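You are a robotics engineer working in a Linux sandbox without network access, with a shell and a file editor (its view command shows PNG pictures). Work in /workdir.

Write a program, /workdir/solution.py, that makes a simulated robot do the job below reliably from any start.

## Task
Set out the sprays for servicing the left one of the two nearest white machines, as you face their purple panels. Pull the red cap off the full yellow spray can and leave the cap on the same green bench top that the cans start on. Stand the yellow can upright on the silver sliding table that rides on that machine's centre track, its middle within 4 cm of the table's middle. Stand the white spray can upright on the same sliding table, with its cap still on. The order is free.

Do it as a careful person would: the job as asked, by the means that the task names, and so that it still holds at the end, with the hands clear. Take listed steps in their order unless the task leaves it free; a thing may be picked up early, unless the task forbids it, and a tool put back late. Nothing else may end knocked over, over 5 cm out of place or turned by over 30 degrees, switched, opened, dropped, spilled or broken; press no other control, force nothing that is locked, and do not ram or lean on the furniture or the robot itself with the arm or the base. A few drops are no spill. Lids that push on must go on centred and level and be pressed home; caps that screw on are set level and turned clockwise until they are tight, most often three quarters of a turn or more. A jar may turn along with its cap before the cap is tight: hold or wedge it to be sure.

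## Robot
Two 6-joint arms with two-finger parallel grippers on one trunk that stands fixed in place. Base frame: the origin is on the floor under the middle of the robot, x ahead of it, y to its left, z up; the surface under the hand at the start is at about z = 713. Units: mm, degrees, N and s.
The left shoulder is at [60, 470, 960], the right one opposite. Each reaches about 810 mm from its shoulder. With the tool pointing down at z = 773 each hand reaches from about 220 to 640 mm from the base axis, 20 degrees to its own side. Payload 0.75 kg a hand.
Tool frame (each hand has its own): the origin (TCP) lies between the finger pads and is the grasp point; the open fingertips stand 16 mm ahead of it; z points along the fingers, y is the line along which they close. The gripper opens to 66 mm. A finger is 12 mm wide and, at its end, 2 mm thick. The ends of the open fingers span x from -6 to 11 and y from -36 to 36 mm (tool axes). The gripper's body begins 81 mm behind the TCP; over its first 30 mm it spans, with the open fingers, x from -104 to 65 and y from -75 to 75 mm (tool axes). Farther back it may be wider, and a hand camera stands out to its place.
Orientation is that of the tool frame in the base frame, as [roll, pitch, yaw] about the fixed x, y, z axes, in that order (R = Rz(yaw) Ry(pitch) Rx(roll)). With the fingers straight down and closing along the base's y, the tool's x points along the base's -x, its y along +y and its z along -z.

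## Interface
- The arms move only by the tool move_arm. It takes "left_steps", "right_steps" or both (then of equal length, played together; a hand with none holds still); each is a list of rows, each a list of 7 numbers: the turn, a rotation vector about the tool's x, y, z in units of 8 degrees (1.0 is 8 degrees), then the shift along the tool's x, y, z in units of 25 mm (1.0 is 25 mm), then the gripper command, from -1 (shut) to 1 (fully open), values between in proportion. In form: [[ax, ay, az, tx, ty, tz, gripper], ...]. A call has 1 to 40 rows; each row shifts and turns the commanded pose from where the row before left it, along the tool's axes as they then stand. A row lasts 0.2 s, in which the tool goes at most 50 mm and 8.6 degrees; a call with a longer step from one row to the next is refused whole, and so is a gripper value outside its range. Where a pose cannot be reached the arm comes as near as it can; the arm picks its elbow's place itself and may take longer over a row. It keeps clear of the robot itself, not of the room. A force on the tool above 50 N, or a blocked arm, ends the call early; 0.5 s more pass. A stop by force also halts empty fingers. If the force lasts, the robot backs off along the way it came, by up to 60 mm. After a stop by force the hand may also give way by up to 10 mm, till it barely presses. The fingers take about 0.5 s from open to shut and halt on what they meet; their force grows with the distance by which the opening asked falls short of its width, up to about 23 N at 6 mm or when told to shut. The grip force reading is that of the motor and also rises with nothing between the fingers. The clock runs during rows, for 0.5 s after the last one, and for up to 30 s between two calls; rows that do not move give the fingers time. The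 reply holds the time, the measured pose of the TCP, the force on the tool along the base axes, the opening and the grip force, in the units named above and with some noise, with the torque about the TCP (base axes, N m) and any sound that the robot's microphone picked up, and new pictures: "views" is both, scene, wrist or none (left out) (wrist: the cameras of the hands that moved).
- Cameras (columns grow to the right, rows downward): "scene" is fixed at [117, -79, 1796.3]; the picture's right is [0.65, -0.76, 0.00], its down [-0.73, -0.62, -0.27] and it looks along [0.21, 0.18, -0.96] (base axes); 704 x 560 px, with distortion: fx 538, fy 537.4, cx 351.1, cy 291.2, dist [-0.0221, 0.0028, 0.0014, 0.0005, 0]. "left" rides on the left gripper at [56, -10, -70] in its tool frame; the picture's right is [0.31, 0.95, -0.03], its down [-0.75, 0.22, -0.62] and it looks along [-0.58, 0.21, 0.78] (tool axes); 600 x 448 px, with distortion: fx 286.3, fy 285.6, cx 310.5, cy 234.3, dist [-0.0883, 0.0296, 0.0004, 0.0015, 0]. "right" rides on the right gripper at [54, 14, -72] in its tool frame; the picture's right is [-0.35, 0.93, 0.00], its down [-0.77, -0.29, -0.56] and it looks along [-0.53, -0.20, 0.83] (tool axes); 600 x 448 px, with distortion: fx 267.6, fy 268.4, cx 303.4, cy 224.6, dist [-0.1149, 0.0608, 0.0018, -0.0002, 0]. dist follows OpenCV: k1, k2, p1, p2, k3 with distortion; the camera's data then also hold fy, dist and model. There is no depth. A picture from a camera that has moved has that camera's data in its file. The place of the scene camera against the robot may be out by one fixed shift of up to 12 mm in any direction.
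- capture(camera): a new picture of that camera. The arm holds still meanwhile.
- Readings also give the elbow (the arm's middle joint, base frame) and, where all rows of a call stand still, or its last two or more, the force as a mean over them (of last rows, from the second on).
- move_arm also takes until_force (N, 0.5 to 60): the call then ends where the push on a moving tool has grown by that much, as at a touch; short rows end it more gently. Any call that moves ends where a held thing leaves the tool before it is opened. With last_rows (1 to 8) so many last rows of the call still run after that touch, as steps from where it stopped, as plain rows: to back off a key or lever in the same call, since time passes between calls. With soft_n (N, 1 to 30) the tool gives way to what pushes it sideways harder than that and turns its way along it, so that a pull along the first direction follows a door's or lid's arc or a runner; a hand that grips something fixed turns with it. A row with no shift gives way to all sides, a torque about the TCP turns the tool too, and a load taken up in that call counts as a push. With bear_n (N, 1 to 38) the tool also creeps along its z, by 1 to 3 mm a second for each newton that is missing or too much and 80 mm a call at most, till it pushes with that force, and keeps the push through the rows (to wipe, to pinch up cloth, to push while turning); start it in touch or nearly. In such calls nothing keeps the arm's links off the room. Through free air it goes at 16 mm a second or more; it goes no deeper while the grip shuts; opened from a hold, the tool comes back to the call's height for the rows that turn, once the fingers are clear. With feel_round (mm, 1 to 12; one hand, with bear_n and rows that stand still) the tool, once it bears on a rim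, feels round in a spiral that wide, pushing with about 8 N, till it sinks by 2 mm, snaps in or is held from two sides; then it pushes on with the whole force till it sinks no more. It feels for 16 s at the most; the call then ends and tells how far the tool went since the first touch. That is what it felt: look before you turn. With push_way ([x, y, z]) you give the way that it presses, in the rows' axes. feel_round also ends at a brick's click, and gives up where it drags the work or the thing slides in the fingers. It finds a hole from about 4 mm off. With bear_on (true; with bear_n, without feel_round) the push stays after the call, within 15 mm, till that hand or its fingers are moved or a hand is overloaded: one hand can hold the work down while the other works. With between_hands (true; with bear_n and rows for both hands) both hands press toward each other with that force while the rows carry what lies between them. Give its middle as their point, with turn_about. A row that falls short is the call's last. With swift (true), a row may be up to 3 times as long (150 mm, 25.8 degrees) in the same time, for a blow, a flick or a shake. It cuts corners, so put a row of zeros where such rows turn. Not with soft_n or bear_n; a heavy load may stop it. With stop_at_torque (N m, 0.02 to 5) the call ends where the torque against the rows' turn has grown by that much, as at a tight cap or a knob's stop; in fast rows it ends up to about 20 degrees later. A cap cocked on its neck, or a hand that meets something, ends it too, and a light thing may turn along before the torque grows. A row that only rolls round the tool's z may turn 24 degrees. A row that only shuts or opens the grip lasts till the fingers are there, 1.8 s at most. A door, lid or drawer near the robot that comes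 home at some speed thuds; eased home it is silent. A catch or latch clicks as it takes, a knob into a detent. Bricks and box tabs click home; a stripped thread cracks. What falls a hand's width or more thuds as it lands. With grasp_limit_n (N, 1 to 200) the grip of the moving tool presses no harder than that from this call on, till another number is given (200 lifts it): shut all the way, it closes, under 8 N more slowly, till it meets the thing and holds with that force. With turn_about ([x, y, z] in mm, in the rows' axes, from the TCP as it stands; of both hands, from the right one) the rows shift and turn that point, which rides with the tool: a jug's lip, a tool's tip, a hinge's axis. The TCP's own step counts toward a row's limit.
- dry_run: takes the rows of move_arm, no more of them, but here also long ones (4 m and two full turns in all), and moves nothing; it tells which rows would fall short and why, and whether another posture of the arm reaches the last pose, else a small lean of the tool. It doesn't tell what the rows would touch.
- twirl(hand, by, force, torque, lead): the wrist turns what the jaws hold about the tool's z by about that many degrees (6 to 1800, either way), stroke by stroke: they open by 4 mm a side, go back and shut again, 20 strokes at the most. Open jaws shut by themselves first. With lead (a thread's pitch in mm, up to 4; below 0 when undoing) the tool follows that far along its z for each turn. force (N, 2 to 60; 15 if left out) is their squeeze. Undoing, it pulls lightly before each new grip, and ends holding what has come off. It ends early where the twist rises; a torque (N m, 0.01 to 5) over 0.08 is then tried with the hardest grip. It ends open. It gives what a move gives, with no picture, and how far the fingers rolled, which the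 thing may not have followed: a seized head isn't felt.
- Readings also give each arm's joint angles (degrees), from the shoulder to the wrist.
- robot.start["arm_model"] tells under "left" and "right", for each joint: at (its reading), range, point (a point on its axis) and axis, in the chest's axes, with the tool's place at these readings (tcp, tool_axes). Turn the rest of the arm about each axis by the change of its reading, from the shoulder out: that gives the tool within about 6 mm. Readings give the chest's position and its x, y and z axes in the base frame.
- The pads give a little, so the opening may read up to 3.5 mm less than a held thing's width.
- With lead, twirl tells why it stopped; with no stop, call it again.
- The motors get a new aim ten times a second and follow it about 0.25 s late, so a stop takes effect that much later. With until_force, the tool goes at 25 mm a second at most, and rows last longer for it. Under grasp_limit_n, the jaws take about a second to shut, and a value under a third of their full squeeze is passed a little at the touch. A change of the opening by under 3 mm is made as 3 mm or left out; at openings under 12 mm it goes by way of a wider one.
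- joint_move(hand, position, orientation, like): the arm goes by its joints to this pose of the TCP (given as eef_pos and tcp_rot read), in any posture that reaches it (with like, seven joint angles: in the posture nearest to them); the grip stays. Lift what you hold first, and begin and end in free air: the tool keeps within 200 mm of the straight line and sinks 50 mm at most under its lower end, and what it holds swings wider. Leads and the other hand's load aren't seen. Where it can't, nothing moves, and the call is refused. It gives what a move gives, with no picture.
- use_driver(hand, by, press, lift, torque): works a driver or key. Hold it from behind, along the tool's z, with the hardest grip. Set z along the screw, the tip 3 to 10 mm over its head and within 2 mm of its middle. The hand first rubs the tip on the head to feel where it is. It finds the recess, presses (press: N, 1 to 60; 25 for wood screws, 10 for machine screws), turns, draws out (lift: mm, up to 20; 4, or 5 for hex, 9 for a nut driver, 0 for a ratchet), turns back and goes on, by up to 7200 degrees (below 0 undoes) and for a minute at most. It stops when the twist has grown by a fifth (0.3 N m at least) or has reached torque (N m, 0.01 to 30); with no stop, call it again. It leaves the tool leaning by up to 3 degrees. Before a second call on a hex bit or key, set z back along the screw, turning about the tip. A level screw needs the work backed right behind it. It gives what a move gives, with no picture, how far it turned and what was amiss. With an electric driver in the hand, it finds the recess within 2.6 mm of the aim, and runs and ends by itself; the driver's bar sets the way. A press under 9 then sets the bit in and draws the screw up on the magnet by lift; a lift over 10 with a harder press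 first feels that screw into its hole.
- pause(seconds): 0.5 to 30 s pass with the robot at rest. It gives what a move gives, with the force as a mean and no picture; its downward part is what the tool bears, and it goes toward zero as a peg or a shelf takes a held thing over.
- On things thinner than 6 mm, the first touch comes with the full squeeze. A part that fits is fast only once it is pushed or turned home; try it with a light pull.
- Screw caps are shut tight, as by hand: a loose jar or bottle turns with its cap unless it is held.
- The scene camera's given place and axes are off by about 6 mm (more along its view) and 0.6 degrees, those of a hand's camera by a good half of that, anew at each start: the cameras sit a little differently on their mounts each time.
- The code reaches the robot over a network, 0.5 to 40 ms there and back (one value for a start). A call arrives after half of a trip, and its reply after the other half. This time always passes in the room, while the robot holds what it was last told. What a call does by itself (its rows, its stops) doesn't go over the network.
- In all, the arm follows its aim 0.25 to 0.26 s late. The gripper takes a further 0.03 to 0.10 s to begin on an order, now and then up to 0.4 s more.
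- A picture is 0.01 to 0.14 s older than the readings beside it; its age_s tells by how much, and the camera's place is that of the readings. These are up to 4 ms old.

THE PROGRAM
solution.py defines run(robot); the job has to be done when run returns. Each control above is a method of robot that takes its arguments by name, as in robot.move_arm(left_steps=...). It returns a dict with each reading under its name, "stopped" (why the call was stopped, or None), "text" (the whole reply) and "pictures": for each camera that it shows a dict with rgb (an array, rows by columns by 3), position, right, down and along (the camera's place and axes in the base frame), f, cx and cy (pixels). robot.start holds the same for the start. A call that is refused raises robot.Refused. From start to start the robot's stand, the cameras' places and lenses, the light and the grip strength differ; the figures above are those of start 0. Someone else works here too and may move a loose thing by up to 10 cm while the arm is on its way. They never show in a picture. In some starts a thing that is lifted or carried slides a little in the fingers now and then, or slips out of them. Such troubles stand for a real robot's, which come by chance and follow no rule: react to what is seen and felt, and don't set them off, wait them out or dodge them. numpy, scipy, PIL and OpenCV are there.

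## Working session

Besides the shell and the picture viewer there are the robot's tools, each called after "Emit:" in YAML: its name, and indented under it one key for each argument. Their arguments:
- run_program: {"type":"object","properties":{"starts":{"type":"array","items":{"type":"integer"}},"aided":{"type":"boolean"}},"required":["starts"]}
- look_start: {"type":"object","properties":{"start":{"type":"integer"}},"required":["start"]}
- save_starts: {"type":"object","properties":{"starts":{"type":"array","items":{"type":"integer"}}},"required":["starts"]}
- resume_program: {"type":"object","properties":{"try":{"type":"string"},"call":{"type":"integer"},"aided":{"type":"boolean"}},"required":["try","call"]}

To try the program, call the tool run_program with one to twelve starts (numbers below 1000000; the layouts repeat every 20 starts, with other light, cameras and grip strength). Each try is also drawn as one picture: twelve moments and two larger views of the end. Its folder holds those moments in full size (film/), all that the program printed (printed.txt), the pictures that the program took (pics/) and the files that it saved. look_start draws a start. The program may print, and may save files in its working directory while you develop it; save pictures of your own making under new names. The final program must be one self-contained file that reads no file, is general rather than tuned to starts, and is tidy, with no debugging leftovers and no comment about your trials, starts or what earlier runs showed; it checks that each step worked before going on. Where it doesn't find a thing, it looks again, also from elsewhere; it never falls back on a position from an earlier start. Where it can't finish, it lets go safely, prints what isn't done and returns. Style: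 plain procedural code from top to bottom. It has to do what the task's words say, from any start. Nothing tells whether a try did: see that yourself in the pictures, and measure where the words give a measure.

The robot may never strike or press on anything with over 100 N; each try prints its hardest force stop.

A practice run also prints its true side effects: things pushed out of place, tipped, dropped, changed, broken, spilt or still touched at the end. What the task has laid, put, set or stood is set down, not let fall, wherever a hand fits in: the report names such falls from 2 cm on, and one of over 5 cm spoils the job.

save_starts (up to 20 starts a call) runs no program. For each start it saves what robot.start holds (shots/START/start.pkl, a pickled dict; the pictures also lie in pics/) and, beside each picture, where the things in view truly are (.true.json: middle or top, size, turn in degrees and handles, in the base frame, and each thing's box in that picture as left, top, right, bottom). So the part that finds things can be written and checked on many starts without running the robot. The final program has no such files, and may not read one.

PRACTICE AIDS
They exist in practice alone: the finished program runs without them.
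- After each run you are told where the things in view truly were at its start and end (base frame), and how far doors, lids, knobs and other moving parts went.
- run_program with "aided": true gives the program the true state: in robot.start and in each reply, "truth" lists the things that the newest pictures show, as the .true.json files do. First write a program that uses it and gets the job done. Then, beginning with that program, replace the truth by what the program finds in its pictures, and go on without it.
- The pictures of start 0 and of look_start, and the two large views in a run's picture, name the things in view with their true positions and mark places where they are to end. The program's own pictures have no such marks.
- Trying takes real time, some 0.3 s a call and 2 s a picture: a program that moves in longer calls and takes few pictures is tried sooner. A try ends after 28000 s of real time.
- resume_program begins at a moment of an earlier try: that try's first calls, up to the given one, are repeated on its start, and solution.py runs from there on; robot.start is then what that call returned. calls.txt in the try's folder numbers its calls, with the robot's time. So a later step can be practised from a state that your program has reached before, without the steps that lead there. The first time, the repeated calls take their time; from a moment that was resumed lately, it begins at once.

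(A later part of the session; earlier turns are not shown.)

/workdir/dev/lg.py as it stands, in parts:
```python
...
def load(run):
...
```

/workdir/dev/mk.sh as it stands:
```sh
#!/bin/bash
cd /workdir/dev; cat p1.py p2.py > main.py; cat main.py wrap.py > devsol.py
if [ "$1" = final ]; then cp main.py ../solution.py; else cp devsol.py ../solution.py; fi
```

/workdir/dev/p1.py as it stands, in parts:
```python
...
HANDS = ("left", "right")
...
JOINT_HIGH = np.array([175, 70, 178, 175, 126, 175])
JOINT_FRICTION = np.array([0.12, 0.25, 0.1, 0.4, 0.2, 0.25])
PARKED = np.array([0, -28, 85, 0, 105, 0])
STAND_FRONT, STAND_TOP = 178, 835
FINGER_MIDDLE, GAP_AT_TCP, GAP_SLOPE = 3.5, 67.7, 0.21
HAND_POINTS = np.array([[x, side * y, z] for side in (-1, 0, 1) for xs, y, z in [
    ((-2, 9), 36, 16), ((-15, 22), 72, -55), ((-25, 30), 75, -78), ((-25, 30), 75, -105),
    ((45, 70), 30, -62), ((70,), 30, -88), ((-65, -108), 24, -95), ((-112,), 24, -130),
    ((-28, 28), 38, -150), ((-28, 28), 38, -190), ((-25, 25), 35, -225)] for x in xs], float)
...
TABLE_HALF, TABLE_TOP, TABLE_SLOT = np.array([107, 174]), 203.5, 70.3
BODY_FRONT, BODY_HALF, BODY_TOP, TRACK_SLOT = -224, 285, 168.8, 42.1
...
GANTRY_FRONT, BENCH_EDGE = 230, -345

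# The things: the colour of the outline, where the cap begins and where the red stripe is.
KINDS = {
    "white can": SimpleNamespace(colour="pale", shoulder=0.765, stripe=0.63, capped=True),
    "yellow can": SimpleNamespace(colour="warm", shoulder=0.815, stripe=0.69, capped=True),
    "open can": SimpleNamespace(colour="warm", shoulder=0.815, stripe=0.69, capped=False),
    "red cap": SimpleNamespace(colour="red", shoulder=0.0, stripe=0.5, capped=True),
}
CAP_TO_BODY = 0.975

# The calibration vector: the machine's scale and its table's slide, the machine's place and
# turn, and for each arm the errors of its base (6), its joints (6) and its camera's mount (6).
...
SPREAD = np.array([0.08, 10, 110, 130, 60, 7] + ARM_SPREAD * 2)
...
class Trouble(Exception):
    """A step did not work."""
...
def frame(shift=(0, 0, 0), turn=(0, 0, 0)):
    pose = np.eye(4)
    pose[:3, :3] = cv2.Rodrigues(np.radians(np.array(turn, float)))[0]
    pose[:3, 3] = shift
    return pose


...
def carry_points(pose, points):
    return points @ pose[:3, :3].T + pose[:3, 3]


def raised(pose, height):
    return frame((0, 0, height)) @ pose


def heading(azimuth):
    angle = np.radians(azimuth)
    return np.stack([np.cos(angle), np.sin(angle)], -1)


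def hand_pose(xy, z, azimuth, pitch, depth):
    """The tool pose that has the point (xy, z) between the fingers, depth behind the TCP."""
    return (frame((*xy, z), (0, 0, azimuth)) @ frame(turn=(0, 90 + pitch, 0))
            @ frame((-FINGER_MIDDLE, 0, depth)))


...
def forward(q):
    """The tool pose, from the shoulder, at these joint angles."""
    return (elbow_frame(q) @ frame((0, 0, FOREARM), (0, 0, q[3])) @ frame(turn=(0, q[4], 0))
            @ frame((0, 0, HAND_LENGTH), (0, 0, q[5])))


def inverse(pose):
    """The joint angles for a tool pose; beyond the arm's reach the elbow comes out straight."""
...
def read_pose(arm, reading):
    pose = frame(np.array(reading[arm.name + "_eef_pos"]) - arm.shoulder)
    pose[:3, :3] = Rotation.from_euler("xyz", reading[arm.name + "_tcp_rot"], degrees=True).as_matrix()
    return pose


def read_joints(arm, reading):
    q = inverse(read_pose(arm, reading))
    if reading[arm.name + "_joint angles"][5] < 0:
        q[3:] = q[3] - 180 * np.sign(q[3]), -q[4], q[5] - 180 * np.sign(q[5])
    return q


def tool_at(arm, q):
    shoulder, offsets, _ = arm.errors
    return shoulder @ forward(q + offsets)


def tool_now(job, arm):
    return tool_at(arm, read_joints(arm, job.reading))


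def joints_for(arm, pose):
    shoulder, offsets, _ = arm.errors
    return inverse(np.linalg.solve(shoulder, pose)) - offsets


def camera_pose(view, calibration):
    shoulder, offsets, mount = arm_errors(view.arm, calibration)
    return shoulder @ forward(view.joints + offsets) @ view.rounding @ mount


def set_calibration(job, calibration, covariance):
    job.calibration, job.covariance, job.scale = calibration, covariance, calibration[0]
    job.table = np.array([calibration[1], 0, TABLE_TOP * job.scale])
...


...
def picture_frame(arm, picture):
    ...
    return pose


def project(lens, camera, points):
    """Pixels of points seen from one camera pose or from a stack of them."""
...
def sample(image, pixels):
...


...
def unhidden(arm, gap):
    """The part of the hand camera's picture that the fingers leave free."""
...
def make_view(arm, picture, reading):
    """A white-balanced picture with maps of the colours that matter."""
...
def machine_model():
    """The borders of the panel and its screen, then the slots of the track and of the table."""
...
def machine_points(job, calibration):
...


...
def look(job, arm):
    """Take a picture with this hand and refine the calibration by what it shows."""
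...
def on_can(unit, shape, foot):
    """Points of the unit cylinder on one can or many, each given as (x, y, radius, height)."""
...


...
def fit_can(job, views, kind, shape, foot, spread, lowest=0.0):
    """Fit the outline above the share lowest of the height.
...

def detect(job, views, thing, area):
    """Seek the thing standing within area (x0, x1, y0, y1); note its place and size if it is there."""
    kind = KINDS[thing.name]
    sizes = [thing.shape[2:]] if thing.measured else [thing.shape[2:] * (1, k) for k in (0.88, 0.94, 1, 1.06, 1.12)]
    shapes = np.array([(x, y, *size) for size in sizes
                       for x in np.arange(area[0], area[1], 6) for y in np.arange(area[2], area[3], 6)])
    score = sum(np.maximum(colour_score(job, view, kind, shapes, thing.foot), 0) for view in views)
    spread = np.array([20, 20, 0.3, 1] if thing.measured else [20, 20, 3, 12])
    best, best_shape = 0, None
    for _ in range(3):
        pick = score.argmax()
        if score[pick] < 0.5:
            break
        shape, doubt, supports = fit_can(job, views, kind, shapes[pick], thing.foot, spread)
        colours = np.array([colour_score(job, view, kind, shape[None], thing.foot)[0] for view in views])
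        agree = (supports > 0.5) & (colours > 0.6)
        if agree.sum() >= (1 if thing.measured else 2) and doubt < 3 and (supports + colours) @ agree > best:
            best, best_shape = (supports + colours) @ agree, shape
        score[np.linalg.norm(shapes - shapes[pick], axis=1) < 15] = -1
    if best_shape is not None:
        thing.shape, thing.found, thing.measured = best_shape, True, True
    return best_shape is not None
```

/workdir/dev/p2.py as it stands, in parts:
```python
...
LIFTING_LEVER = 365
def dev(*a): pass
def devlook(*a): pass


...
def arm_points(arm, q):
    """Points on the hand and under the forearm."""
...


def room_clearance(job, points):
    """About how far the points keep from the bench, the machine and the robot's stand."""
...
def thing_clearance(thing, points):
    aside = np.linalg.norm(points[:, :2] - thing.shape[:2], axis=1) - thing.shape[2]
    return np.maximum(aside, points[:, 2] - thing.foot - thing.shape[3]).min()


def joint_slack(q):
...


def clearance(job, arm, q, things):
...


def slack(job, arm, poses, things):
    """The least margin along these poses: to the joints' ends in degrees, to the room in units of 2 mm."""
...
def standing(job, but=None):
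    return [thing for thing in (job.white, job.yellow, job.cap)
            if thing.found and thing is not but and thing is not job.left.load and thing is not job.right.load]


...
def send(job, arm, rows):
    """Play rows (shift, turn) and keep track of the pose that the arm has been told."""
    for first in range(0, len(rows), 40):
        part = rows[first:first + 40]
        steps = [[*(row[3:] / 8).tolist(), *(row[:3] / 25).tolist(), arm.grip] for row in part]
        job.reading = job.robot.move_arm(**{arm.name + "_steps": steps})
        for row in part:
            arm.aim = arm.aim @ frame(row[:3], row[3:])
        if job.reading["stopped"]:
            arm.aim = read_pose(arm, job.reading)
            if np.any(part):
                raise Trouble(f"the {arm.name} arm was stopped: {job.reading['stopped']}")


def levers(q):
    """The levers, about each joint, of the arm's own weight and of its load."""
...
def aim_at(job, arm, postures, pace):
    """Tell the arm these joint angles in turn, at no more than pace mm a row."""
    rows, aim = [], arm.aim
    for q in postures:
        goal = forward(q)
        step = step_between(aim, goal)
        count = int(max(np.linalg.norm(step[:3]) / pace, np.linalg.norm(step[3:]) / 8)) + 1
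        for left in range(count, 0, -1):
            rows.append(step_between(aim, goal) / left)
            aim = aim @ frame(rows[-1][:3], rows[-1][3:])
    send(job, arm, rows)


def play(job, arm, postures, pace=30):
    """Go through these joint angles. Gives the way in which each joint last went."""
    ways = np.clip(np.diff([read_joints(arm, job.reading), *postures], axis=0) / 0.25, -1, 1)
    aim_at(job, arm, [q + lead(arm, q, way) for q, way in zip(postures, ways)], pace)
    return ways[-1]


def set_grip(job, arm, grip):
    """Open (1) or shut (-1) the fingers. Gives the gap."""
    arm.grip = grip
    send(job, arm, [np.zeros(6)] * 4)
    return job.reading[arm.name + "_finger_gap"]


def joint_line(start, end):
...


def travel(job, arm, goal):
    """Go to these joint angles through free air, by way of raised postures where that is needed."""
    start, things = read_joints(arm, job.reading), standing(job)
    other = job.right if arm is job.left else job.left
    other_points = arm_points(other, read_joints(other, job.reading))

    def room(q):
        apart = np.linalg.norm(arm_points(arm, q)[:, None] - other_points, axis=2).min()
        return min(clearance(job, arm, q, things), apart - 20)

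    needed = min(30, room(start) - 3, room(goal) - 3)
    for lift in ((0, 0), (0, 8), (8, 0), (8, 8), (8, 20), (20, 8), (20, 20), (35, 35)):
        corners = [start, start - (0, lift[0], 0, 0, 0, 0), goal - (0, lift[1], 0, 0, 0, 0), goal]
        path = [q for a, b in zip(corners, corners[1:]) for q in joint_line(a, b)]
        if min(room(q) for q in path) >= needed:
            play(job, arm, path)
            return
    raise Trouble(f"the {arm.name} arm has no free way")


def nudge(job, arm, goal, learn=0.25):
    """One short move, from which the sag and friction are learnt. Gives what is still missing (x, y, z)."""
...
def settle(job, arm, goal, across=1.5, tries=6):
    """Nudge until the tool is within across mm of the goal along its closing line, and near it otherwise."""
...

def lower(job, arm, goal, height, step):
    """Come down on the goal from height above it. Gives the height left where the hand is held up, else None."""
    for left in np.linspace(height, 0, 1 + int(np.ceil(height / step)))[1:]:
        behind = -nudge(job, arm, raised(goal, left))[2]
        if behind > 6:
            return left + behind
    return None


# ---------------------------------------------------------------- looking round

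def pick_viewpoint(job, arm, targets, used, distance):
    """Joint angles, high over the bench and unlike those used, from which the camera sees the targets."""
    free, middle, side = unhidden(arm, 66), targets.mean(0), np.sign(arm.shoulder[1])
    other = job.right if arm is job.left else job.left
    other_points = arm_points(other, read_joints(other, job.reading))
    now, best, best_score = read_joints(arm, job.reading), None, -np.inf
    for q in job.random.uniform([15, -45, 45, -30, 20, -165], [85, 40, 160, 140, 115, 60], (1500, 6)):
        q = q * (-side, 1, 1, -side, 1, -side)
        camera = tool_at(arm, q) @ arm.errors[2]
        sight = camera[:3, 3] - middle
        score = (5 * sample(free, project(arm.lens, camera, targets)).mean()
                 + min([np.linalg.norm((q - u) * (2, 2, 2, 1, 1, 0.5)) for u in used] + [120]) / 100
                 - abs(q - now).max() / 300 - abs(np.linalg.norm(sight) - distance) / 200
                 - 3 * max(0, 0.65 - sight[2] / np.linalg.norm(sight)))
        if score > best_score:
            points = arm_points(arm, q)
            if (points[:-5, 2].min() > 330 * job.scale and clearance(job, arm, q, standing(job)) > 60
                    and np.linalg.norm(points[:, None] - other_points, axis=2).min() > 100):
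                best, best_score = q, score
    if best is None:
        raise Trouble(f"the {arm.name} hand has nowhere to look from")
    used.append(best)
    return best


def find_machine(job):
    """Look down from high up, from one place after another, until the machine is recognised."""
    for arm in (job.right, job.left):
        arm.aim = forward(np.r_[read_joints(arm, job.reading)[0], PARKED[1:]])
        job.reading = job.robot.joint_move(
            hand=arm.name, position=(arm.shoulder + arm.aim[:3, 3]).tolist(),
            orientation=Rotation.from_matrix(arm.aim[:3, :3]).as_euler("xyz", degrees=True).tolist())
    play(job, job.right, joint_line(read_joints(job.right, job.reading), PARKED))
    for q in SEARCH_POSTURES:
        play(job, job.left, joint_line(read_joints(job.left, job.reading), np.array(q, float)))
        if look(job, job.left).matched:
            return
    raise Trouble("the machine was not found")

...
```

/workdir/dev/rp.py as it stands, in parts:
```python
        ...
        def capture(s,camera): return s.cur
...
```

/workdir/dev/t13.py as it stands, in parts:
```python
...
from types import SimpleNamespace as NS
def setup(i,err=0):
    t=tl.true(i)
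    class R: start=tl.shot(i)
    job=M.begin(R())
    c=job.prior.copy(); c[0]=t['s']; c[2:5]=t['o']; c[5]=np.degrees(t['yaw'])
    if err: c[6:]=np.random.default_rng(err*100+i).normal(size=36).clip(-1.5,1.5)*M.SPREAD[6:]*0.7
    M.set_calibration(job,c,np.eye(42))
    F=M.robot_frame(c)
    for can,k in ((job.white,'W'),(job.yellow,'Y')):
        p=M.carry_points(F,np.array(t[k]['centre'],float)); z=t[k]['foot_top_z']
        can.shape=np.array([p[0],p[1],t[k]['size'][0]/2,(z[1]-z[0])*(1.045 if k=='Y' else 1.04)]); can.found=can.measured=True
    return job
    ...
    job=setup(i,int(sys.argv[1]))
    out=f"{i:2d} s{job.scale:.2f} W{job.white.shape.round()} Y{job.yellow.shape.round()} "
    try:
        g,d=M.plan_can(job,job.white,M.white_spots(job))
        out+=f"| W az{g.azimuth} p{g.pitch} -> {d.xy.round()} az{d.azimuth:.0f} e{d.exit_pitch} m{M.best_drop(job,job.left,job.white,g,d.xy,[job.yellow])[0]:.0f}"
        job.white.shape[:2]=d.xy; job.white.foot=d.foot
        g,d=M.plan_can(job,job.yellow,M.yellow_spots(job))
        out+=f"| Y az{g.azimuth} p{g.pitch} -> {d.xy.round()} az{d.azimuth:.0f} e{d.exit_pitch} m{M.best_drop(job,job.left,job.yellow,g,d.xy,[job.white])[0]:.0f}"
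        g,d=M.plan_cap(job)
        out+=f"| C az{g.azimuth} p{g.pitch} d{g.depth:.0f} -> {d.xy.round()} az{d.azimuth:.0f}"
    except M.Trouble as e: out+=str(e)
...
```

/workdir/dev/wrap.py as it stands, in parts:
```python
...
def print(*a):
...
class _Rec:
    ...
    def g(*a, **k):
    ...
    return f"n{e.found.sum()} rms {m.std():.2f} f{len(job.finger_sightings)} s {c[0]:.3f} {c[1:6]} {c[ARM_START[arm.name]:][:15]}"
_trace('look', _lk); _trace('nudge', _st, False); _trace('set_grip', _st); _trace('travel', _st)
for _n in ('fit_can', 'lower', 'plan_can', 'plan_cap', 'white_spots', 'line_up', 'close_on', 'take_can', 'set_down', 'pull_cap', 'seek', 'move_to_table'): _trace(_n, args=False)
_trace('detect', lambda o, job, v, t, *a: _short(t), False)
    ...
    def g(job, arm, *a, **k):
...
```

View /workdir/v/a.png

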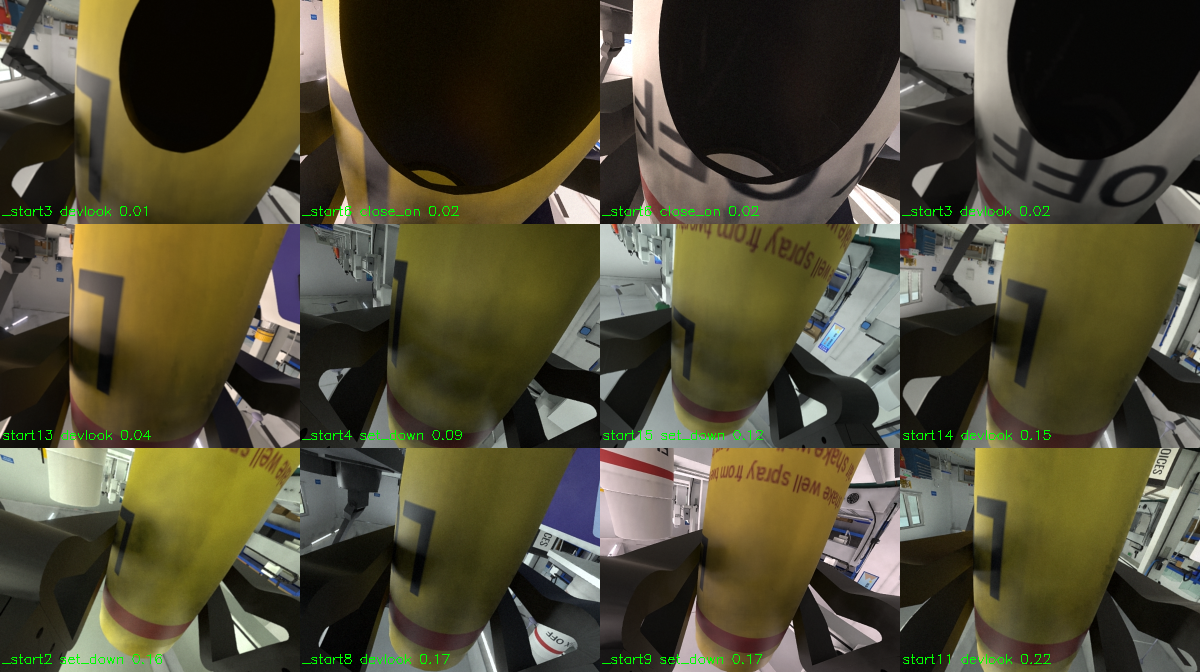

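```bash
cd /workdir/dev && python - <<'E'
s=open('p1.py').read()
s=s.replace('''PARKED = np.array([0, -28, 85, 0, 105, 0])
''','''PARKED = np.array([0, -28, 85, 0, 105, 0])
SEARCH_POSTURES = ((-30, -25, 65, 30, 110, 95), (-20, -42, 75, 10, 115, 85), (-50, -42, 88, 20, 115, 55),
                   (-30, -25, 50, 40, 110, 120), (-45, -42, 40, 40, 105, 165), (-45, -42, 100, 30, 95, 85))
LIFTING_LEVER = 365
''')
s=s.replace('''FINGER_MIDDLE, GAP_AT_TCP, GAP_SLOPE = 3.5, 67.7, 0.21
''','''FINGER_MIDDLE, GAP_AT_TCP, GAP_SLOPE, PALM_DEPTH = 3.5, 67.7, 0.21, 86
''')
s=s.replace('''CAP_TO_BODY = 0.975
''','''CAP_TO_BODY = 0.975
HOVER, CENTRE_TOLERANCE = 30, 36
''')
s=s.replace('''def detect(job, views, thing, area):
    """Seek the thing standing within area (x0, x1, y0, y1); note its place and size if it is there."""
    kind = KINDS[thing.name]
''','''def detect(job, views, thing, area):
    """Seek the thing standing on area (x0, x1, y0, y1, z); note its place and size if it is there."""
    kind, foot = KINDS[thing.name], area[4]
''')
a,b=s.split('def detect(')
b=b.replace('thing.foot','foot').replace('thing.shape, thing.found, thing.measured = best_shape, True, True','thing.shape, thing.foot = best_shape, foot\n        thing.measured = thing.seen = True')
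s=a+'def detect('+b
open('p1.py','w').write(s)

s=open('p2.py').read()
s=s[s.index('def dev(*a)'):]
head=s[:s.index('# ---------------------------------------------------------------- looking round')]
head=head.replace('''    return [thing for thing in (job.white, job.yellow, job.cap)
            if thing.found and thing is not but and thing is not job.left.load and thing is not job.right.load]
''','''    """The things that may be in the way."""
    return [thing for thing in (job.white, job.yellow, job.cap)
            if thing.measured and not any(thing is other for other in (but, job.left.load, job.right.load))]


def other_arm_points(job, arm):
    other = job.right if arm is job.left else job.left
    return arm_points(other, read_joints(other, job.reading))
''').replace('arm.grip]','arm.opening]').replace('''def set_grip(job, arm, grip):
    """Open (1) or shut (-1) the fingers. Gives the gap."""
    arm.grip = grip
''','''def set_fingers(job, arm, opening):
    """Open (1) or shut (-1) the fingers. Gives the gap."""
    arm.opening = float(np.clip(opening, -1, 1))
''').replace('''    start, things = read_joints(arm, job.reading), standing(job)
    other = job.right if arm is job.left else job.left
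    other_points = arm_points(other, read_joints(other, job.reading))
''','''    start, things, other_points = read_joints(arm, job.reading), standing(job), other_arm_points(job, arm)
''').replace('''    ways = np.clip(np.diff([read_joints(arm, job.reading), *postures], axis=0) / 0.25, -1, 1)
''','''    steps = np.diff([read_joints(arm, job.reading), *postures], axis=0)
    if abs(steps).max() > 180:
        raise Trouble(f"the {arm.name} wrist cannot turn that far")
    ways = np.clip(steps / 0.25, -1, 1)
''').replace('''        goal = forward(q)
''','''        goal = forward(np.clip(q, -174.5, JOINT_HIGH - 0.5))
''')
tail='''# ---------------------------------------------------------------- looking round

def pick_viewpoint(job, arm, targets, used, obstacles):
    """Joint angles, high over the bench and unlike those used, from which the camera sees the targets."""
    free, middle, side = unhidden(arm, 66), targets.mean(0), np.sign(arm.shoulder[1])
    now, other_points = read_joints(arm, job.reading), other_arm_points(job, arm)
    best, best_score = None, -np.inf
    for q in job.random.uniform([15, -45, 45, -30, 20, -165], [85, 40, 160, 140, 115, 60], (1500, 6)):
        q = q * (-side, 1, 1, -side, 1, -side)
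        camera = tool_at(arm, q) @ arm.errors[2]
        sight = camera[:3, 3] - middle
        score = (5 * sample(free, project(arm.lens, camera, targets)).mean()
                 + min([np.linalg.norm((q - u) * (2, 2, 2, 1, 1, 0.5)) for u in used] + [120]) / 100
                 - abs(q - now).max() / 300 - abs(np.linalg.norm(sight) - 380) / 200
                 - 3 * max(0, 0.65 - sight[2] / np.linalg.norm(sight)))
        if score > best_score:
            points = arm_points(arm, q)
            if (points[:-5, 2].min() > 330 * job.scale and clearance(job, arm, q, obstacles) > 60
                    and np.linalg.norm(points[:, None] - other_points, axis=2).min() > 100):
                best, best_score = q, score
    if best is None:
        raise Trouble(f"the {arm.name} hand has nowhere to look from")
    used.append(best)
    return best


def find_machine(job):
    """Look down from high up, from one place after another, until the machine is recognised."""
    for arm in (job.right, job.left):
        pose = forward(np.r_[read_joints(arm, job.reading)[0], PARKED[1:]])
        job.reading = job.robot.joint_move(
            hand=arm.name, position=(arm.shoulder + pose[:3, 3]).tolist(),
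            orientation=Rotation.from_matrix(pose[:3, :3]).as_euler("xyz", degrees=True).tolist())
        arm.aim = read_pose(arm, job.reading) if job.reading["stopped"] else pose
    play(job, job.right, joint_line(read_joints(job.right, job.reading), PARKED))
    for q in SEARCH_POSTURES:
        play(job, job.left, joint_line(read_joints(job.left, job.reading), np.array(q, float)))
        if look(job, job.left).matched:
            return
    raise Trouble("the machine was not found")


def calibrate_arm(job, arm):
    """Look at the machine until this arm's camera has recognised it from five places."""
    used = [read_joints(arm, job.reading)]
    for _ in range(10):
        travel(job, arm, pick_viewpoint(job, arm, machine_points(job, job.calibration), used, standing(job)))
        look(job, arm)
        matched = sum(view.arm is arm for view, _ in job.machine_sightings[1:])
        if matched >= 5 and any(seen[0] is arm for seen in job.finger_sightings):
            return
    if matched < 3:
        raise Trouble(f"the {arm.name} camera does not recognise the machine")


def around(thing, reach):
    return np.r_[np.repeat(thing.shape[:2], 2) + (-reach, reach, -reach, reach), thing.foot]


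def bench_area(job):
    return job.scale * np.array([BENCH_EDGE, BODY_FRONT, -420, 220, 0])


def table_area(job):
    return np.r_[np.repeat(job.table[:2], 2) + job.scale * np.outer(TABLE_HALF, (-1, 1)).ravel(), job.table[2]]


def area_points(area, heights):
    return np.array([(x, y, area[4] + z) for x in np.linspace(*area[:2], 4)
                     for y in np.linspace(*area[2:4], 8) for z in heights])


def find(job, thing):
    """Look for the thing where it should be, then all over the bench and the table, with either hand."""
    areas = [around(thing, 50), bench_area(job), table_area(job)] if thing.measured else [bench_area(job)]
    thing.seen = False
    for area in areas:
        for arm in (job.right, job.left) if thing is job.cap else (job.left, job.right):
            used = []
            for count in range(1, 4):
                travel(job, arm, pick_viewpoint(job, arm, area_points(area, (0, thing.shape[3])), used, standing(job)))
                look(job, arm)
                if detect(job, job.views[-count:], thing, area):
                    break
            travel(job, arm, PARKED)
            if thing.seen:
                return
    raise Trouble(f"the {thing.name} is not seen standing anywhere")


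def measure_slide(job, can):
    """Tell by its red stripe, seen from the right hand, how far the can has slid down in the left one."""
    x, y, foot, _ = load_place(job, job.left)
    view = make_view(job.right, job.robot.capture(camera="right")["pictures"]["right"], job.reading)
    camera = camera_pose(view, job.calibration)
    facing = np.degrees(np.arctan2(camera[1, 3] - y, camera[0, 3] - x))
    ring = np.c_[heading(facing + np.linspace(-55, 55, 12)), np.full(12, KINDS[can.name].stripe)]
    slides = np.arange(-20, 80)
    points = on_can(ring, np.r_[x, y, can.shape[2:]], foot) - np.outer(slides, (0, 0, 1))[:, None]
    red = sample(view.colours["red"] * view.free, project(job.right.lens, camera, points)).mean(1)
    red = gaussian_filter1d(red, 2)
    band = red[10:-10] - np.maximum(red[:-20], red[20:])
    dev("slide", slides[10 + band.argmax()], band.max())
    return slides[10 + band.argmax()] if band.max() > 0.25 else 0


# ---------------------------------------------------------------- planning the grips

def cap_height(can):
    return (1 - KINDS[can.name].shoulder) * can.shape[3]


def body_grips(can, pitch):
    """Grips on the can's body, the lowest first: the level over the foot, and the depth between the fingers."""
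    _, _, radius, height = can.shape
    depth = np.clip((2 * radius + 11 - GAP_AT_TCP) / GAP_SLOPE, 15, 27)
    return [(height - above, depth) for above in cap_height(can) + np.array([46, 39, 32, 24])
            if depth + heading(pitch) @ (radius, above) < PALM_DEPTH]


def cap_grips(can, pitch):
    """The grip that leaves the fingertips just over the cap's lower rim."""
    cos, sin = heading(pitch)
    return [(can.shape[3] - 3, min(38, (cap_height(can) - 9 - 5 * cos) / sin - 16))]


def spare_width(can, grip):
    """The room between the can and each open finger."""
    return (GAP_AT_TCP + GAP_SLOPE * min(grip.depth, 27)) / 2 - can.shape[2]


def grip_pose(grip, xy, foot, azimuth=None):
    return hand_pose(xy, foot + grip.level, grip.azimuth if azimuth is None else azimuth, grip.pitch, grip.depth)


def finger_drop(depth, pitch):
    """How far the fingers hang below the gripped point, over the can."""
    return max(19, (depth + 16) * np.sin(np.radians(pitch)) + 6)


def approach_poses(thing, grip):
    """The tool's poses for the look from above, for the close look, and just over the thing."""
    xy, top = thing.shape[:2], thing.foot + thing.shape[3]
    over = top + finger_drop(grip.depth, grip.pitch) + 8
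    close = over + 5 if grip.pitch > 30 else top + 10
    return (hand_pose(xy - 100 * heading(grip.azimuth), top + 70, grip.azimuth, 68, 0),
            hand_pose(xy - 70 * heading(grip.azimuth), close, grip.azimuth, grip.pitch, 0),
            hand_pose(xy, over, grip.azimuth, grip.pitch, grip.depth))


def grip_options(job, arm, can, part, pitches, others):
    """For each pitch, the best grip on the can's body or cap, and its slack."""
    options = []
    for pitch in pitches:
        found = []
        for level, depth in (cap_grips if part == "cap" else body_grips)(can, pitch):
            grips = [SimpleNamespace(level=level, depth=depth, pitch=pitch, part=part,
                                     azimuth=-np.sign(arm.shoulder[1]) * turn) for turn in range(10, 125, 5)]
            slacks = [slack(job, arm, [*approach_poses(can, grip)[1:], grip_pose(grip, can.shape[:2], can.foot)],
                            others) for grip in grips]
            best = np.argmax(np.minimum(slacks, 15) - [abs(abs(grip.azimuth) - 88) / 100 for grip in grips])
            found.append((slacks[best], grips[best]))
            if slacks[best] > 7:
                break
        options += sorted(found, key=lambda option: option[1].level / 5 - option[0])[:1]
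    for _, grip in options:
        grip.lift_at = lifting_place(job, arm, can, grip, others) if part == "body" else can.shape[:2]
    return options


def lifting_place(job, arm, can, grip, others):
    """The shoulder is too weak to lift a can far out: the place, nearer along the bench, at which it can."""
    place = can.shape[:2]
    for _ in range(14 if can.foot == 0 else 0):
        nearer = place + (0, 20 * np.sign(arm.shoulder[1]))
        if (levers(joints_for(arm, grip_pose(grip, place, 0)))[0][1] < LIFTING_LEVER
                or slack(job, arm, [grip_pose(grip, can.shape[:2], 0), grip_pose(grip, nearer, 10)], others) < 3):
            break
        place = nearer
    return place


def straight(grip, start, end):
    """The grip's poses from one (x, y, foot, azimuth) to another, without the first."""
    count = 3 + int(np.linalg.norm(np.subtract(end, start)) / 25)
    return [grip_pose(grip, (x, y), foot, azimuth) for x, y, foot, azimuth in np.linspace(start, end, count)[1:]]


def exit_poses(thing, grip, drop, count):
    """Up along the released thing until the fingers are over its widest part."""
    kind = KINDS[thing.name]
    top = thing.shape[3] * (kind.shoulder if kind.colour == "warm" else 1) + finger_drop(grip.depth, drop.exit_pitch)
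    return [hand_pose(drop.xy, drop.foot + level, drop.azimuth, pitch, grip.depth) for level, pitch in
            zip(np.linspace(grip.level, top + 6, count), np.linspace(grip.pitch, drop.exit_pitch, count))]


def best_drop(job, can, grip, xy, others):
    """The best way to stand the can at xy on the table with this grip, and its slack."""
    arm, level = job.left, job.table[2] + HOVER + 8
    radial = np.degrees(np.arctan2(*(xy - arm.errors[0][:2, 3])[::-1]))
    options = []
    for azimuth in radial + np.arange(-30, 21, 5):
        for exit_pitch in {grip.pitch, min(grip.pitch, 5), 0}:
            drop = SimpleNamespace(xy=xy, foot=job.table[2], azimuth=azimuth, exit_pitch=exit_pitch)
            margin = min(slack(job, arm, exit_poses(can, grip, drop, 3), others), 15)
            options.append((margin - (grip.pitch - exit_pitch) / 10, drop))
    best = (-np.inf, None)
    for margin, drop in sorted(options, key=lambda option: -option[0]):
        if margin <= best[0]:
            break
        way = straight(grip, (*grip.lift_at, level, grip.azimuth), (*xy, level, drop.azimuth))[:-1]
        best = max(best, (min(margin, slack(job, arm, way, others)), drop), key=lambda option: option[0])
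    return best


def yellow_spots(job):
    """The table's middle, and places a little nearer to the left shoulder, each with its cost."""
    nearer = job.left.errors[0][:2, 3] - job.table[:2]
    return [(job.table[:2] + off * nearer / np.linalg.norm(nearer), off / 8) for off in (0, 10, 20)]


def white_spots(job):
    """Places near the table's ends; each costs as much as a can there would hinder the yellow one."""
    room = TABLE_HALF * job.scale - job.white.shape[2] - 15
    grips = grip_options(job, job.left, job.yellow, "body", (8, 18), [])
    spots = []
    for share in [(x, 1) for x in np.linspace(-0.5, 1, 7)] + [(-1, -0.8), (-1, -1), (-0.5, -1), (0, -1)]:
        xy = job.table[:2] + room * share
        there = SimpleNamespace(shape=np.r_[xy, job.white.shape[2:]], foot=job.table[2])
        margin = max(best_drop(job, job.yellow, grip, yellow_spots(job)[1][0], [there])[0] for _, grip in grips)
        spots.append((xy, -2 * margin))
    return spots


def plan_can(job, can, spots):
    """The grip and the drop that leave the most slack for taking the can to one of the spots."""
    others, options = standing(job, but=can), []
    for pick_margin, grip in grip_options(job, job.left, can, "body", (8, 13, 18, 23), others):
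        for xy, cost in spots if pick_margin > 0 else ():
            margin, drop = best_drop(job, can, grip, xy, others)
            if margin > 0:
                cost += abs(grip.pitch - 15) / 10 + grip.level / 5
                options.append((min(pick_margin, margin) + margin / 10 - cost, grip, drop))
    if not options:
        raise Trouble(f"the left hand cannot take the {can.name} to the table")
    return max(options, key=lambda option: option[0])[1:]


def bare_share(job, view, xy):
    """How much of the bench round xy the view shows to be bare."""
    points = np.array([(*(xy + (dx, dy)), 0) for dx in (-35, 0, 35) for dy in range(-60, 41, 20)])
    return sample(view.colours["green"] * view.free,
                  project(view.arm.lens, camera_pose(view, job.calibration), points)).mean()


def plan_cap(job, bench_view):
    """The grip on the red cap, and a bare place for it on the bench to the right of the can."""
    arm, can, options = job.right, job.yellow, []
    shoulder = can.shape[3] - cap_height(can)
    for pick_margin, grip in grip_options(job, arm, can, "cap", (38, 44, 50, 56, 62), standing(job, but=can)):
        for aside in (110, 130, 170, 210):
            xy = np.array([job.scale * (BENCH_EDGE + BODY_FRONT) / 2, can.shape[1] - aside])
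            cost = (abs(aside - 130) / 50 + abs(grip.pitch - 44) / 6 - 2 * min(spare_width(can, grip), 5)
                    - 6 * bare_share(job, bench_view, xy))
            for azimuth in range(60, 125, 5):
                poses = [grip_pose(grip, xy, foot, azimuth) for foot in np.linspace(60, -shoulder, 4)]
                path = np.array([joints_for(arm, pose) for pose in poses])
                hand = carry_points(poses[-1], HAND_POINTS[HAND_POINTS[:, 2] < 0])
                margin = min(pick_margin, *map(joint_slack, path), 90 - abs(np.diff(path, axis=0)).max(),
                             room_clearance(job, hand) / 2, thing_clearance(can, hand) / 2)
                if margin > 0:
                    drop = SimpleNamespace(xy=xy, foot=0.0, azimuth=azimuth, exit_pitch=grip.pitch)
                    options.append((min(margin, 8) - cost - abs(azimuth - grip.azimuth) / 50, grip, drop))
    if not options:
        raise Trouble("the right hand cannot take the red cap to the bench")
    return max(options, key=lambda option: option[0])[1:]


# ---------------------------------------------------------------- gripping

def reachable_look(arm, thing, grip):
    """Joint angles for the look from above, with the hand as steep as the arm allows."""
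    pose = approach_poses(thing, grip)[0]
    for flatter in range(0, 45, 5):
        q = joints_for(arm, pose @ frame(turn=(0, -flatter, 0)))
        if joint_slack(q) > 2:
            return q
    raise Trouble(f"the {arm.name} hand cannot look down on the {thing.name}")


def line_up(job, arm, can, grip):
    """Measure the can from above and from close by. Tells whether it is still where the plan has it."""
    kind, planned = KINDS[can.name], can.shape
    lowest = kind.shoulder if grip.part == "cap" else 0
    travel(job, arm, reachable_look(arm, can, grip))
    above = look(job, arm)
    if grip.part == "body":
        can.seen = detect(job, [above], can, around(can, 125))
        if not can.seen or np.linalg.norm(can.shape - planned) > 12:
            return False
    travel(job, arm, joints_for(arm, approach_poses(can, grip)[1]))
    close = look(job, arm)
    shape, _, supports = fit_can(job, [above, close], kind, can.shape, can.foot, np.array([10, 10, 0.3, 1]), lowest)
    if supports.min() < 0.3:
        return False
    can.shape = shape
    return True


def close_on(job, arm, can, grip, aside):
    """Lower the open fingers over the can, aside mm off its middle, and shut them. Tells whether they hold it."""
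    _, close, over = approach_poses(can, grip)
    goal = grip_pose(grip, can.shape[:2], can.foot) @ frame((0, aside, 0))
    height, spare = over[2, 3] - goal[2, 3], spare_width(can, grip)
    play(job, arm, [joints_for(arm, raised(pose, over[2, 3] + 15 - pose[2, 3])) for pose in (close, over)], 15)
    nudge(job, arm, raised(goal, height + 7))
    settle(job, arm, raised(goal, height), max(0.6, spare / 4), 10)
    if lower(job, arm, goal, height, 6 if spare < 5 else 10):
        settle(job, arm, goal, max(1, spare / 4), 3)
        if grip.part == "body":
            set_fingers(job, arm, 1 - spare / 16)
        arm.gap = set_fingers(job, arm, -1)
        if arm.gap > 2 * can.shape[2] - 22:
            arm.grip = grip
            return True
        set_fingers(job, arm, 1)
    for left in np.arange(over[2, 3] + 30 - tool_now(job, arm)[2, 3], 0, -10)[1:]:
        nudge(job, arm, raised(goal, height + 30 - left))
    return False


def take_can(job, can, spots):
    """Grip the can's body with the left hand. Gives the drop planned for it."""
    for aside in (0, 0, 0, 2.5, -2.5):
        if not can.seen:
            find(job, can)
        grip, drop = plan_can(job, can, spots)
        if line_up(job, job.left, can, grip) and close_on(job, job.left, can, grip, aside):
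            job.left.load = can
            return drop
    raise Trouble(f"the {can.name} could not be gripped")


# ---------------------------------------------------------------- carrying and setting down

def holds(job, arm):
    return arm.opening < 0 and job.reading[arm.name + "_finger_gap"] > arm.gap - 12


def check_load(job, arm):
    """Note where the load is; if it is gone, that place is where it was last held."""
    if not holds(job, arm):
        raise Trouble(f"the {arm.load.name} slipped out of the fingers")
    arm.load.shape = np.r_[load_place(job, arm)[:2], arm.load.shape[2:]]


def load_place(job, arm):
    """Where the hand has its load now: (x, y, foot, azimuth)."""
    tool = tool_now(job, arm)
    x, y, z = carry_points(tool, np.array([FINGER_MIDDLE, 0, -arm.grip.depth]))
    return np.array([x, y, z - arm.grip.level, np.degrees(np.arctan2(tool[1, 2], tool[0, 2]))])


def landing(arm, goal, height):
    """Joint angles about height over the goal, from which the shoulder only has to sink to get there."""
    q = joints_for(arm, goal)
    x, y, z = forward(q)[:3, 3]
    if z < 0:
        return joints_for(arm, raised(goal, height))
    return q - (0, np.degrees(height / np.hypot(x, y)), 0, 0, 0, 0)


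def carry(job, arm, place, drop=None):
    """Take the load straight to place (x, y, foot, azimuth); with a drop, end ready to land on it."""
    arm.load.seen = False
    for last_try in (False, False, True):
        path = [joints_for(arm, pose) for pose in straight(arm.grip, load_place(job, arm) + (0, 0, 5, 0), place)]
        if drop:
            path[-1] = landing(arm, grip_pose(arm.grip, drop.xy, drop.foot, drop.azimuth), HOVER)
        try:
            play(job, arm, path, 14)
            break
        except Trouble:
            check_load(job, arm)
            if last_try:
                raise
    check_load(job, arm)


def set_down(job, arm, drop):
    """Lower the load until it stands, let go, and draw the hand up and back."""
    thing, grip = arm.load, arm.grip
    goal = grip_pose(grip, drop.xy, drop.foot, drop.azimuth)
    heights = [np.inf, tool_now(job, arm)[2, 3] - goal[2, 3]]
    ahead = inverse(arm.aim) - landing(arm, goal, heights[-1])
    for height in np.arange(heights[-1] - 5, -80, -5):
        told = landing(arm, goal, height) + ahead
        aim_at(job, arm, [told], 6)
        check_load(job, arm)
        q = read_joints(arm, job.reading)
        heights.append(tool_at(arm, q)[2, 3] - goal[2, 3])
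        dev(heights[-1], (told - q)[1], job.reading[arm.name + "_wrist_force"])
        if heights[-3] - heights[-1] < 3 and (told - q)[1] > (0.4 if heights[-1] < 4 else 1):
            break
    else:
        raise Trouble(f"nothing took the {thing.name}'s weight")
    arm.weight = 0
    play(job, arm, [q - (0, 0.05, 0, 0, 0, 0)], 15)
    set_fingers(job, arm, arm.gap / 33 - 0.9)
    set_fingers(job, arm, 1)
    drop.xy, grip.level = load_place(job, arm)[:2], grip.level + max(heights[-1], 0)
    arm.load, thing.shape, thing.foot, thing.seen = None, np.r_[drop.xy, thing.shape[2:]], drop.foot, False
    for pose in exit_poses(thing, grip, drop, 11)[1:]:
        nudge(job, arm, pose)
    if tool_now(job, arm)[2, 3] < pose[2, 3] - 5:
        nudge(job, arm, raised(pose, 5))
    back = np.r_[-(grip.depth + thing.shape[2] + 45) * heading(drop.azimuth), 28]
    play(job, arm, [joints_for(arm, frame(share * back) @ pose) for share in (0.25, 0.5, 0.75, 1)], 15)


def over_table(job, xy, margin):
    return (abs(xy - job.table[:2]) < TABLE_HALF * job.scale - margin).all()


def put_back(job, arm):
    """Stand the load on the table if it is over it, else on the bench."""
    x, y, foot, azimuth = load_place(job, arm)
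    drop = SimpleNamespace(xy=np.array([x, y]), foot=0.0, azimuth=azimuth, exit_pitch=arm.grip.pitch)
    if over_table(job, drop.xy, arm.load.shape[2]):
        drop.foot, drop.exit_pitch = job.table[2], 0
    elif foot > HOVER:
        drop.xy, drop.azimuth = arm.grip.lift_at, arm.grip.azimuth
        carry(job, arm, (*drop.xy, foot, drop.azimuth))
        carry(job, arm, (*drop.xy, HOVER, drop.azimuth), drop)
    set_down(job, arm, drop)


def let_go(job, arm):
    """Put down what the hand holds, open it, draw it clear and park the arm."""
    if arm.load and holds(job, arm):
        put_back(job, arm)
    elif arm.opening < 1 or clearance(job, arm, read_joints(arm, job.reading), standing(job)) < 20:
        arm.load, arm.weight = None, 0
        set_fingers(job, arm, 1)
        here = tool_now(job, arm)
        play(job, arm, [landing(arm, here, height) for height in range(10, 140, 10)], 10)
    travel(job, arm, PARKED)


def move_to_table(job, drop):
    """Carry the can in the left hand to the drop, while the right hand watches it for slides."""
    arm, can, grip = job.left, job.left.load, job.left.grip
    level = drop.foot + HOVER + 8
    way = [SimpleNamespace(shape=np.r_[xy, 75, level + can.shape[3] + 60], foot=0)
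           for xy in (can.shape[:2], *np.linspace(grip.lift_at, drop.xy, 5))]
    column = np.array([(*grip.lift_at, z + can.shape[3] / 2) for z in np.linspace(0, level + 80, 12)])
    travel(job, job.right, pick_viewpoint(job, job.right, column, [], standing(job) + way))
    arm.weight = 1
    for foot in (can.foot + 20, level):
        for _ in range(2):
            carry(job, arm, (*grip.lift_at, foot, grip.azimuth))
            devlook(job, arm)
            slide = measure_slide(job, can)
            if slide < 8:
                break
            grip.level += slide
            if foot < level and grip.level > can.shape[3] - cap_height(can) - 15:
                raise Trouble(f"the {can.name} has slid in the fingers")
    carry(job, arm, (*drop.xy, level, drop.azimuth), drop)
    set_down(job, arm, drop)
    for hand in (job.right, job.left):
        travel(job, hand, PARKED)


def remove_cap(job):
    """Pull the red cap off with the right hand while the left holds the can down, and put it on the bench."""
    arm, can, cap, hold = job.right, job.yellow, job.cap, tool_now(job, job.left)
    beside = np.r_[bench_area(job)[:2], can.shape[1] - 260, can.shape[1] - 60, 0]
    travel(job, arm, pick_viewpoint(job, arm, area_points(beside, (0,)), [], standing(job) + [can]))
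    bench_view = look(job, arm)
    for aside in (0, 0, 2.5, -2.5):
        grip, drop = plan_cap(job, bench_view)
        if line_up(job, arm, can, grip) and close_on(job, arm, can, grip, aside):
            clear = grip_pose(grip, can.shape[:2], can.foot + cap_height(can) + 15)
            nudge(job, job.left, raised(hold, -6), 0)
            play(job, arm, [joints_for(arm, clear)], 5)
            nudge(job, job.left, hold, 0)
            settle(job, arm, clear, 3, 3)
            if holds(job, arm):
                break
            set_fingers(job, arm, 1)
    else:
        raise Trouble("the red cap did not come off")
    cap.shape, cap.measured = np.r_[can.shape[:2], CAP_TO_BODY * can.shape[2], cap_height(can)], True
    can.name, arm.load = "open can", cap
    grip.level, grip.lift_at, grip.azimuth = cap.shape[3] - 3, drop.xy, drop.azimuth
    carry(job, arm, (*drop.xy, can.shape[3] + 18, drop.azimuth))
    carry(job, arm, (*drop.xy, HOVER, drop.azimuth), drop)
    set_down(job, arm, drop)


# ---------------------------------------------------------------- the job

def begin(robot):
    job = SimpleNamespace(robot=robot, reading=robot.start, machine=machine_model(), machine_sightings=[],
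                          finger_sightings=[], views=[], random=np.random.default_rng(0))
    for name in HANDS:
        shoulder = np.add(robot.start["chest position"], robot.start["arm_model"][name]["point"][1])
        arm = SimpleNamespace(name=name, shoulder=shoulder, lens=robot.start["pictures"][name], opening=1, gap=0,
                              grip=None, load=None, weight=0, sag=np.zeros(6), friction=np.ones(6))
        arm.aim = read_pose(arm, robot.start)
        arm.mount = np.linalg.solve(arm.aim, picture_frame(arm, arm.lens))
        setattr(job, name, arm)
    job.prior = np.r_[1, 0, 600, 0, 750, np.zeros(len(SPREAD) - 5)]
    set_calibration(job, job.prior, np.diag(SPREAD ** 2))
    job.white, job.yellow, job.cap = (
        SimpleNamespace(name=name, shape=np.zeros(4), foot=0.0, measured=False, seen=False)
        for name in ("white can", "yellow can", "red cap"))
    return job


def survey(job):
    """Find the machine and both cans, and calibrate both arms."""
    find_machine(job)
    calibrate_arm(job, job.left)
    for can in (job.white, job.yellow):
        if not can.measured:
            can.shape = job.scale * np.array([0, 0, *KINDS[can.name].size])
            detect(job, job.views, can, bench_area(job))
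    travel(job, job.left, PARKED)
    calibrate_arm(job, job.right)
    travel(job, job.right, PARKED)
    for can in (job.white, job.yellow):
        if not can.seen:
            find(job, can)


def in_place(job, thing):
    """Whether the thing has been seen where it is to end."""
    if thing is job.cap:
        return thing.seen and thing.foot == 0
    centred = thing is job.white or np.linalg.norm(thing.shape[:2] - job.table[:2]) < CENTRE_TOLERANCE
    return thing.seen and thing.foot > 0 and centred and over_table(job, thing.shape[:2], thing.shape[2] / 2)


def set_out(job, can):
    """Stand the can on the table, the yellow one without its cap, and see that it is there."""
    if not can.seen:
        find(job, can)
    if not in_place(job, can):
        drop = take_can(job, can, white_spots(job) if can is job.white else yellow_spots(job))
        if can.name == "yellow can":
            remove_cap(job)
        move_to_table(job, drop)
        find(job, can)
    if not in_place(job, can):
        raise Trouble(f"the {can.name} does not stand where it should")


def attempt(job, tries, step, *things):
    """Run the step, letting go safely after each failure. Tells whether it worked."""
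    for _ in range(tries):
        try:
            step(job, *things)
            return True
        except (Trouble, job.robot.Refused) as trouble:
            print(f"Trouble: {trouble}.")
        for arm in (job.right, job.left):
            try:
                let_go(job, arm)
            except (Trouble, job.robot.Refused) as trouble:
                print(f"Trouble while letting go: {trouble}.")
    return False


def run(robot):
    job = begin(robot)
    if attempt(job, 2, survey):
        attempt(job, 4, set_out, job.white)
        attempt(job, 4, set_out, job.yellow)
        for thing in (job.white, job.cap):
            if thing.measured:
                attempt(job, 1, find, thing)
    undone = [text for thing, text in ((job.cap, "the red cap is not seen on the bench"),
                                       (job.yellow, "the yellow can is not seen standing at the table's middle"),
                                       (job.white, "the white can is not seen standing on the table"))
              if not in_place(job, thing)]
    print(f"Not done: {'; '.join(undone)}." if undone else "Done: both cans stand on the table, the cap on the bench.")
'''
head=head.replace('''    """Come down on the goal from height above it. Gives the height left where the hand is held up, else None."""
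    for left in np.linspace(height, 0, 1 + int(np.ceil(height / step)))[1:]:
        behind = -nudge(job, arm, raised(goal, left))[2]
        if behind > 6:
            return left + behind
    return None
''','''    """Come down on the goal from height above it. Tells whether nothing held the hand up."""
    for left in np.linspace(height, 0, 1 + int(np.ceil(height / step)))[1:]:
        if nudge(job, arm, raised(goal, left))[2] < -6:
            return False
    return True
''')
open('p2.py','w').write(head+tail)
s=open('p1.py').read()
s=s.replace('stripe=0.63, capped=True)','stripe=0.63, capped=True, size=(30, 190))').replace('stripe=0.69, capped=True)','stripe=0.69, capped=True, size=(30, 240))')
s=s.replace("# The things: the colour of the outline, where the cap begins and where the red stripe is.","# The things: the colour of the outline, the shares of the height at which the cap begins and\n# the red stripe lies, and a first guess at the radius and height, which are measured.")
open('p1.py','w').write(s)
s=open('wrap.py').read()
s=s.replace("'set_grip'","'set_fingers'").replace("'pull_cap', 'seek'","'remove_cap', 'find', 'carry', 'let_go', 'bare_share0'")
open('wrap.py','w').write(s)
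s=open('t13.py').read()
s=s.replace('can.found=can.measured=True','can.seen=can.measured=True').replace('M.best_drop(job,job.left,','M.best_drop(job,').replace('M.plan_cap(job)','M.plan_cap(job,None)').replace("def setup","M.bare_share=lambda *a:1\ndef setup")
s=s.replace('W{job.white.shape.round()} Y{job.yellow.shape.round()} ','r{job.white.shape[2]:.0f}').replace("| W az{g.azimuth}","| W b{job.white.shape[3]*.765-g.level:.0f} az{g.azimuth:.0f}").replace("| Y az{g.azimuth}","| Y b{job.yellow.shape[3]*.815-g.level:.0f} L{M.levers(M.joints_for(job.left,M.grip_pose(g,g.lift_at,0)))[0][1]:.0f} az{g.azimuth:.0f}").replace("| C az{g.azimuth}","| C az{g.azimuth:.0f}").replace("{d.xy.round()} az{d.azimuth:.0f}\"","{job.yellow.shape[1]-d.xy[1]:.0f} az{d.azimuth:.0f}\"").replace('d.xy.round()','d.xy.round().astype(int)')
open('t13.py','w').write(s)
E
./mk.sh; time python t13.py 1
```

```text
 0 s0.95 r29| W b32 az-90 p23 -> [ -57 -121] az-77 e23 m15| Y b46 L356 az-110 p18 -> [0 0] az-70 e18 m15| C az90 p44 d25 -> 130 az90
 1 s1.05 r30| W b46 az-80 p13 -> [-17 138] az-29 e13 m15| Y b46 L356 az-90 p13 -> [-9  4] az-15 e0 m10| C az90 p44 d31 -> 130 az90
 2 s0.95 r27| W b46 az-35 p23 -> [ -60 -124] az-30 e5 m13| Y b46 L360 az-90 p13 -> [0 0] az-69 e13 m15| C az90 p44 d25 -> 130 az90
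 3 s1.04 r33| W b46 az-25 p8 -> [ 47 133] az-6 e0 m13| Y b46 L360 az-90 p13 -> [-8  5] az-23 e0 m10| C az90 p44 d32 -> 130 az90
 4 s1.06 r30| W b46 az-30 p8 -> [ 51 139] az-3 e0 m14| Y b46 L352 az-90 p8 -> [-16  12] az-51 e0 m13| C az90 p44 d36 -> 130 az90
 5 s1.07 r33| W b46 az-25 p8 -> [-33 138] az-4 e8 m15| Y b46 L361 az-90 p13 -> [-17  11] az-23 e0 m0| C az90 p44 d37 -> 130 az90
 6 s1.03 r32| W b46 az-65 p13 -> [-32 132] az-22 e5 m14| Y b46 L359 az-90 p13 -> [-19   6] az-7 e0 m8| C az65 p44 d31 -> 130 az70
 7 s0.97 r28| W b46 az-75 p23 -> [ -61 -126] az-77 e5 m13| Y b46 L362 az-90 p13 -> [0 0] az-65 e13 m15| C az90 p44 d24 -> 130 az110
 8 s0.95 r27| W b46 az-80 p23 -> [-60 -99] az-69 e5 m13| Y b46 L359 az-90 p13 -> [-8  6] az-70 e13 m15| C az90 p44 d32 -> 130 az90
 9 s0.93 r28| W b24 az-95 p23 -> [ -57 -119] az-83 e23 m15| Y b46 L355 az-95 p18 -> [0 0] az-62 e18 m15| C az90 p44 d22 -> 130 az95
10 s0.92 r28| W b46 az-75 p23 -> [ 56 118] az-43 e5 m12| Y b46 L359 az-70 p13 -> [0 0] az-49 e13 m8| C az90 p56 d20 -> 130 az115
11 s0.92 r28| W b46 az-85 p18 -> [ -56 -118] az-61 e5 m10| Y b46 L355 az-90 p8 -> [0 0] az-55 e8 m15| C az90 p44 d29 -> 130 az105
12 s0.94 r28| W b46 az-80 p23 -> [ -58 -121] az-67 e5 m13| Y b46 L357 az-90 p13 -> [0 0] az-67 e13 m15| C az90 p44 d27 -> 130 az95
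13 s1.08 r30| W b46 az-25 p8 -> [ 53 143] az-1 e0 m14| Y b46 L360 az-90 p8 -> [0 0] az-39 e0 m13| C az90 p44 d33 -> 130 az90
14 s1.04 r29| W b46 az-15 p8 -> [-17 137] az-4 e8 m15| Y b46 L357 az-90 p13 -> [-18  10] az-19 e0 m8| C az90 p44 d29 -> 130 az90
15 s0.94 r30| W b46 az-75 p13 -> [ -57 -120] az-58 e0 m9| Y b46 L360 az-90 p8 -> [0 0] az-53 e0 m14| C az90 p44 d28 -> 130 az100
16 s1.06 r31| W b46 az-30 p8 -> [ 33 138] az-6 e0 m13| Y b46 L354 az-90 p13 -> [-16  12] az-38 e5 m8| C az90 p44 d32 -> 130 az90
17 s0.94 r26| W b46 az-75 p23 -> [ -59 -122] az-63 e5 m10| Y b46 L362 az-90 p13 -> [0 0] az-57 e13 m15| C az90 p44 d27 -> 130 az90
18 s1.08 r34| W b46 az-25 p8 -> [  0 138] az-11 e5 m15| Y b46 L355 az-90 p8 -> [-16  12] az-26 e0 m5| C az90 p44 d36 -> 130 az90
19 s0.96 r28| W b46 az-85 p18 -> [ -60 -100] az-61 e0 m12| Y b46 L359 az-90 p13 -> [-16  12] az-57 e13 m15| C az90 p44 d32 -> 130 az90
real	0m54.907s
user	0m53.768s
sys	0m0.167s
```

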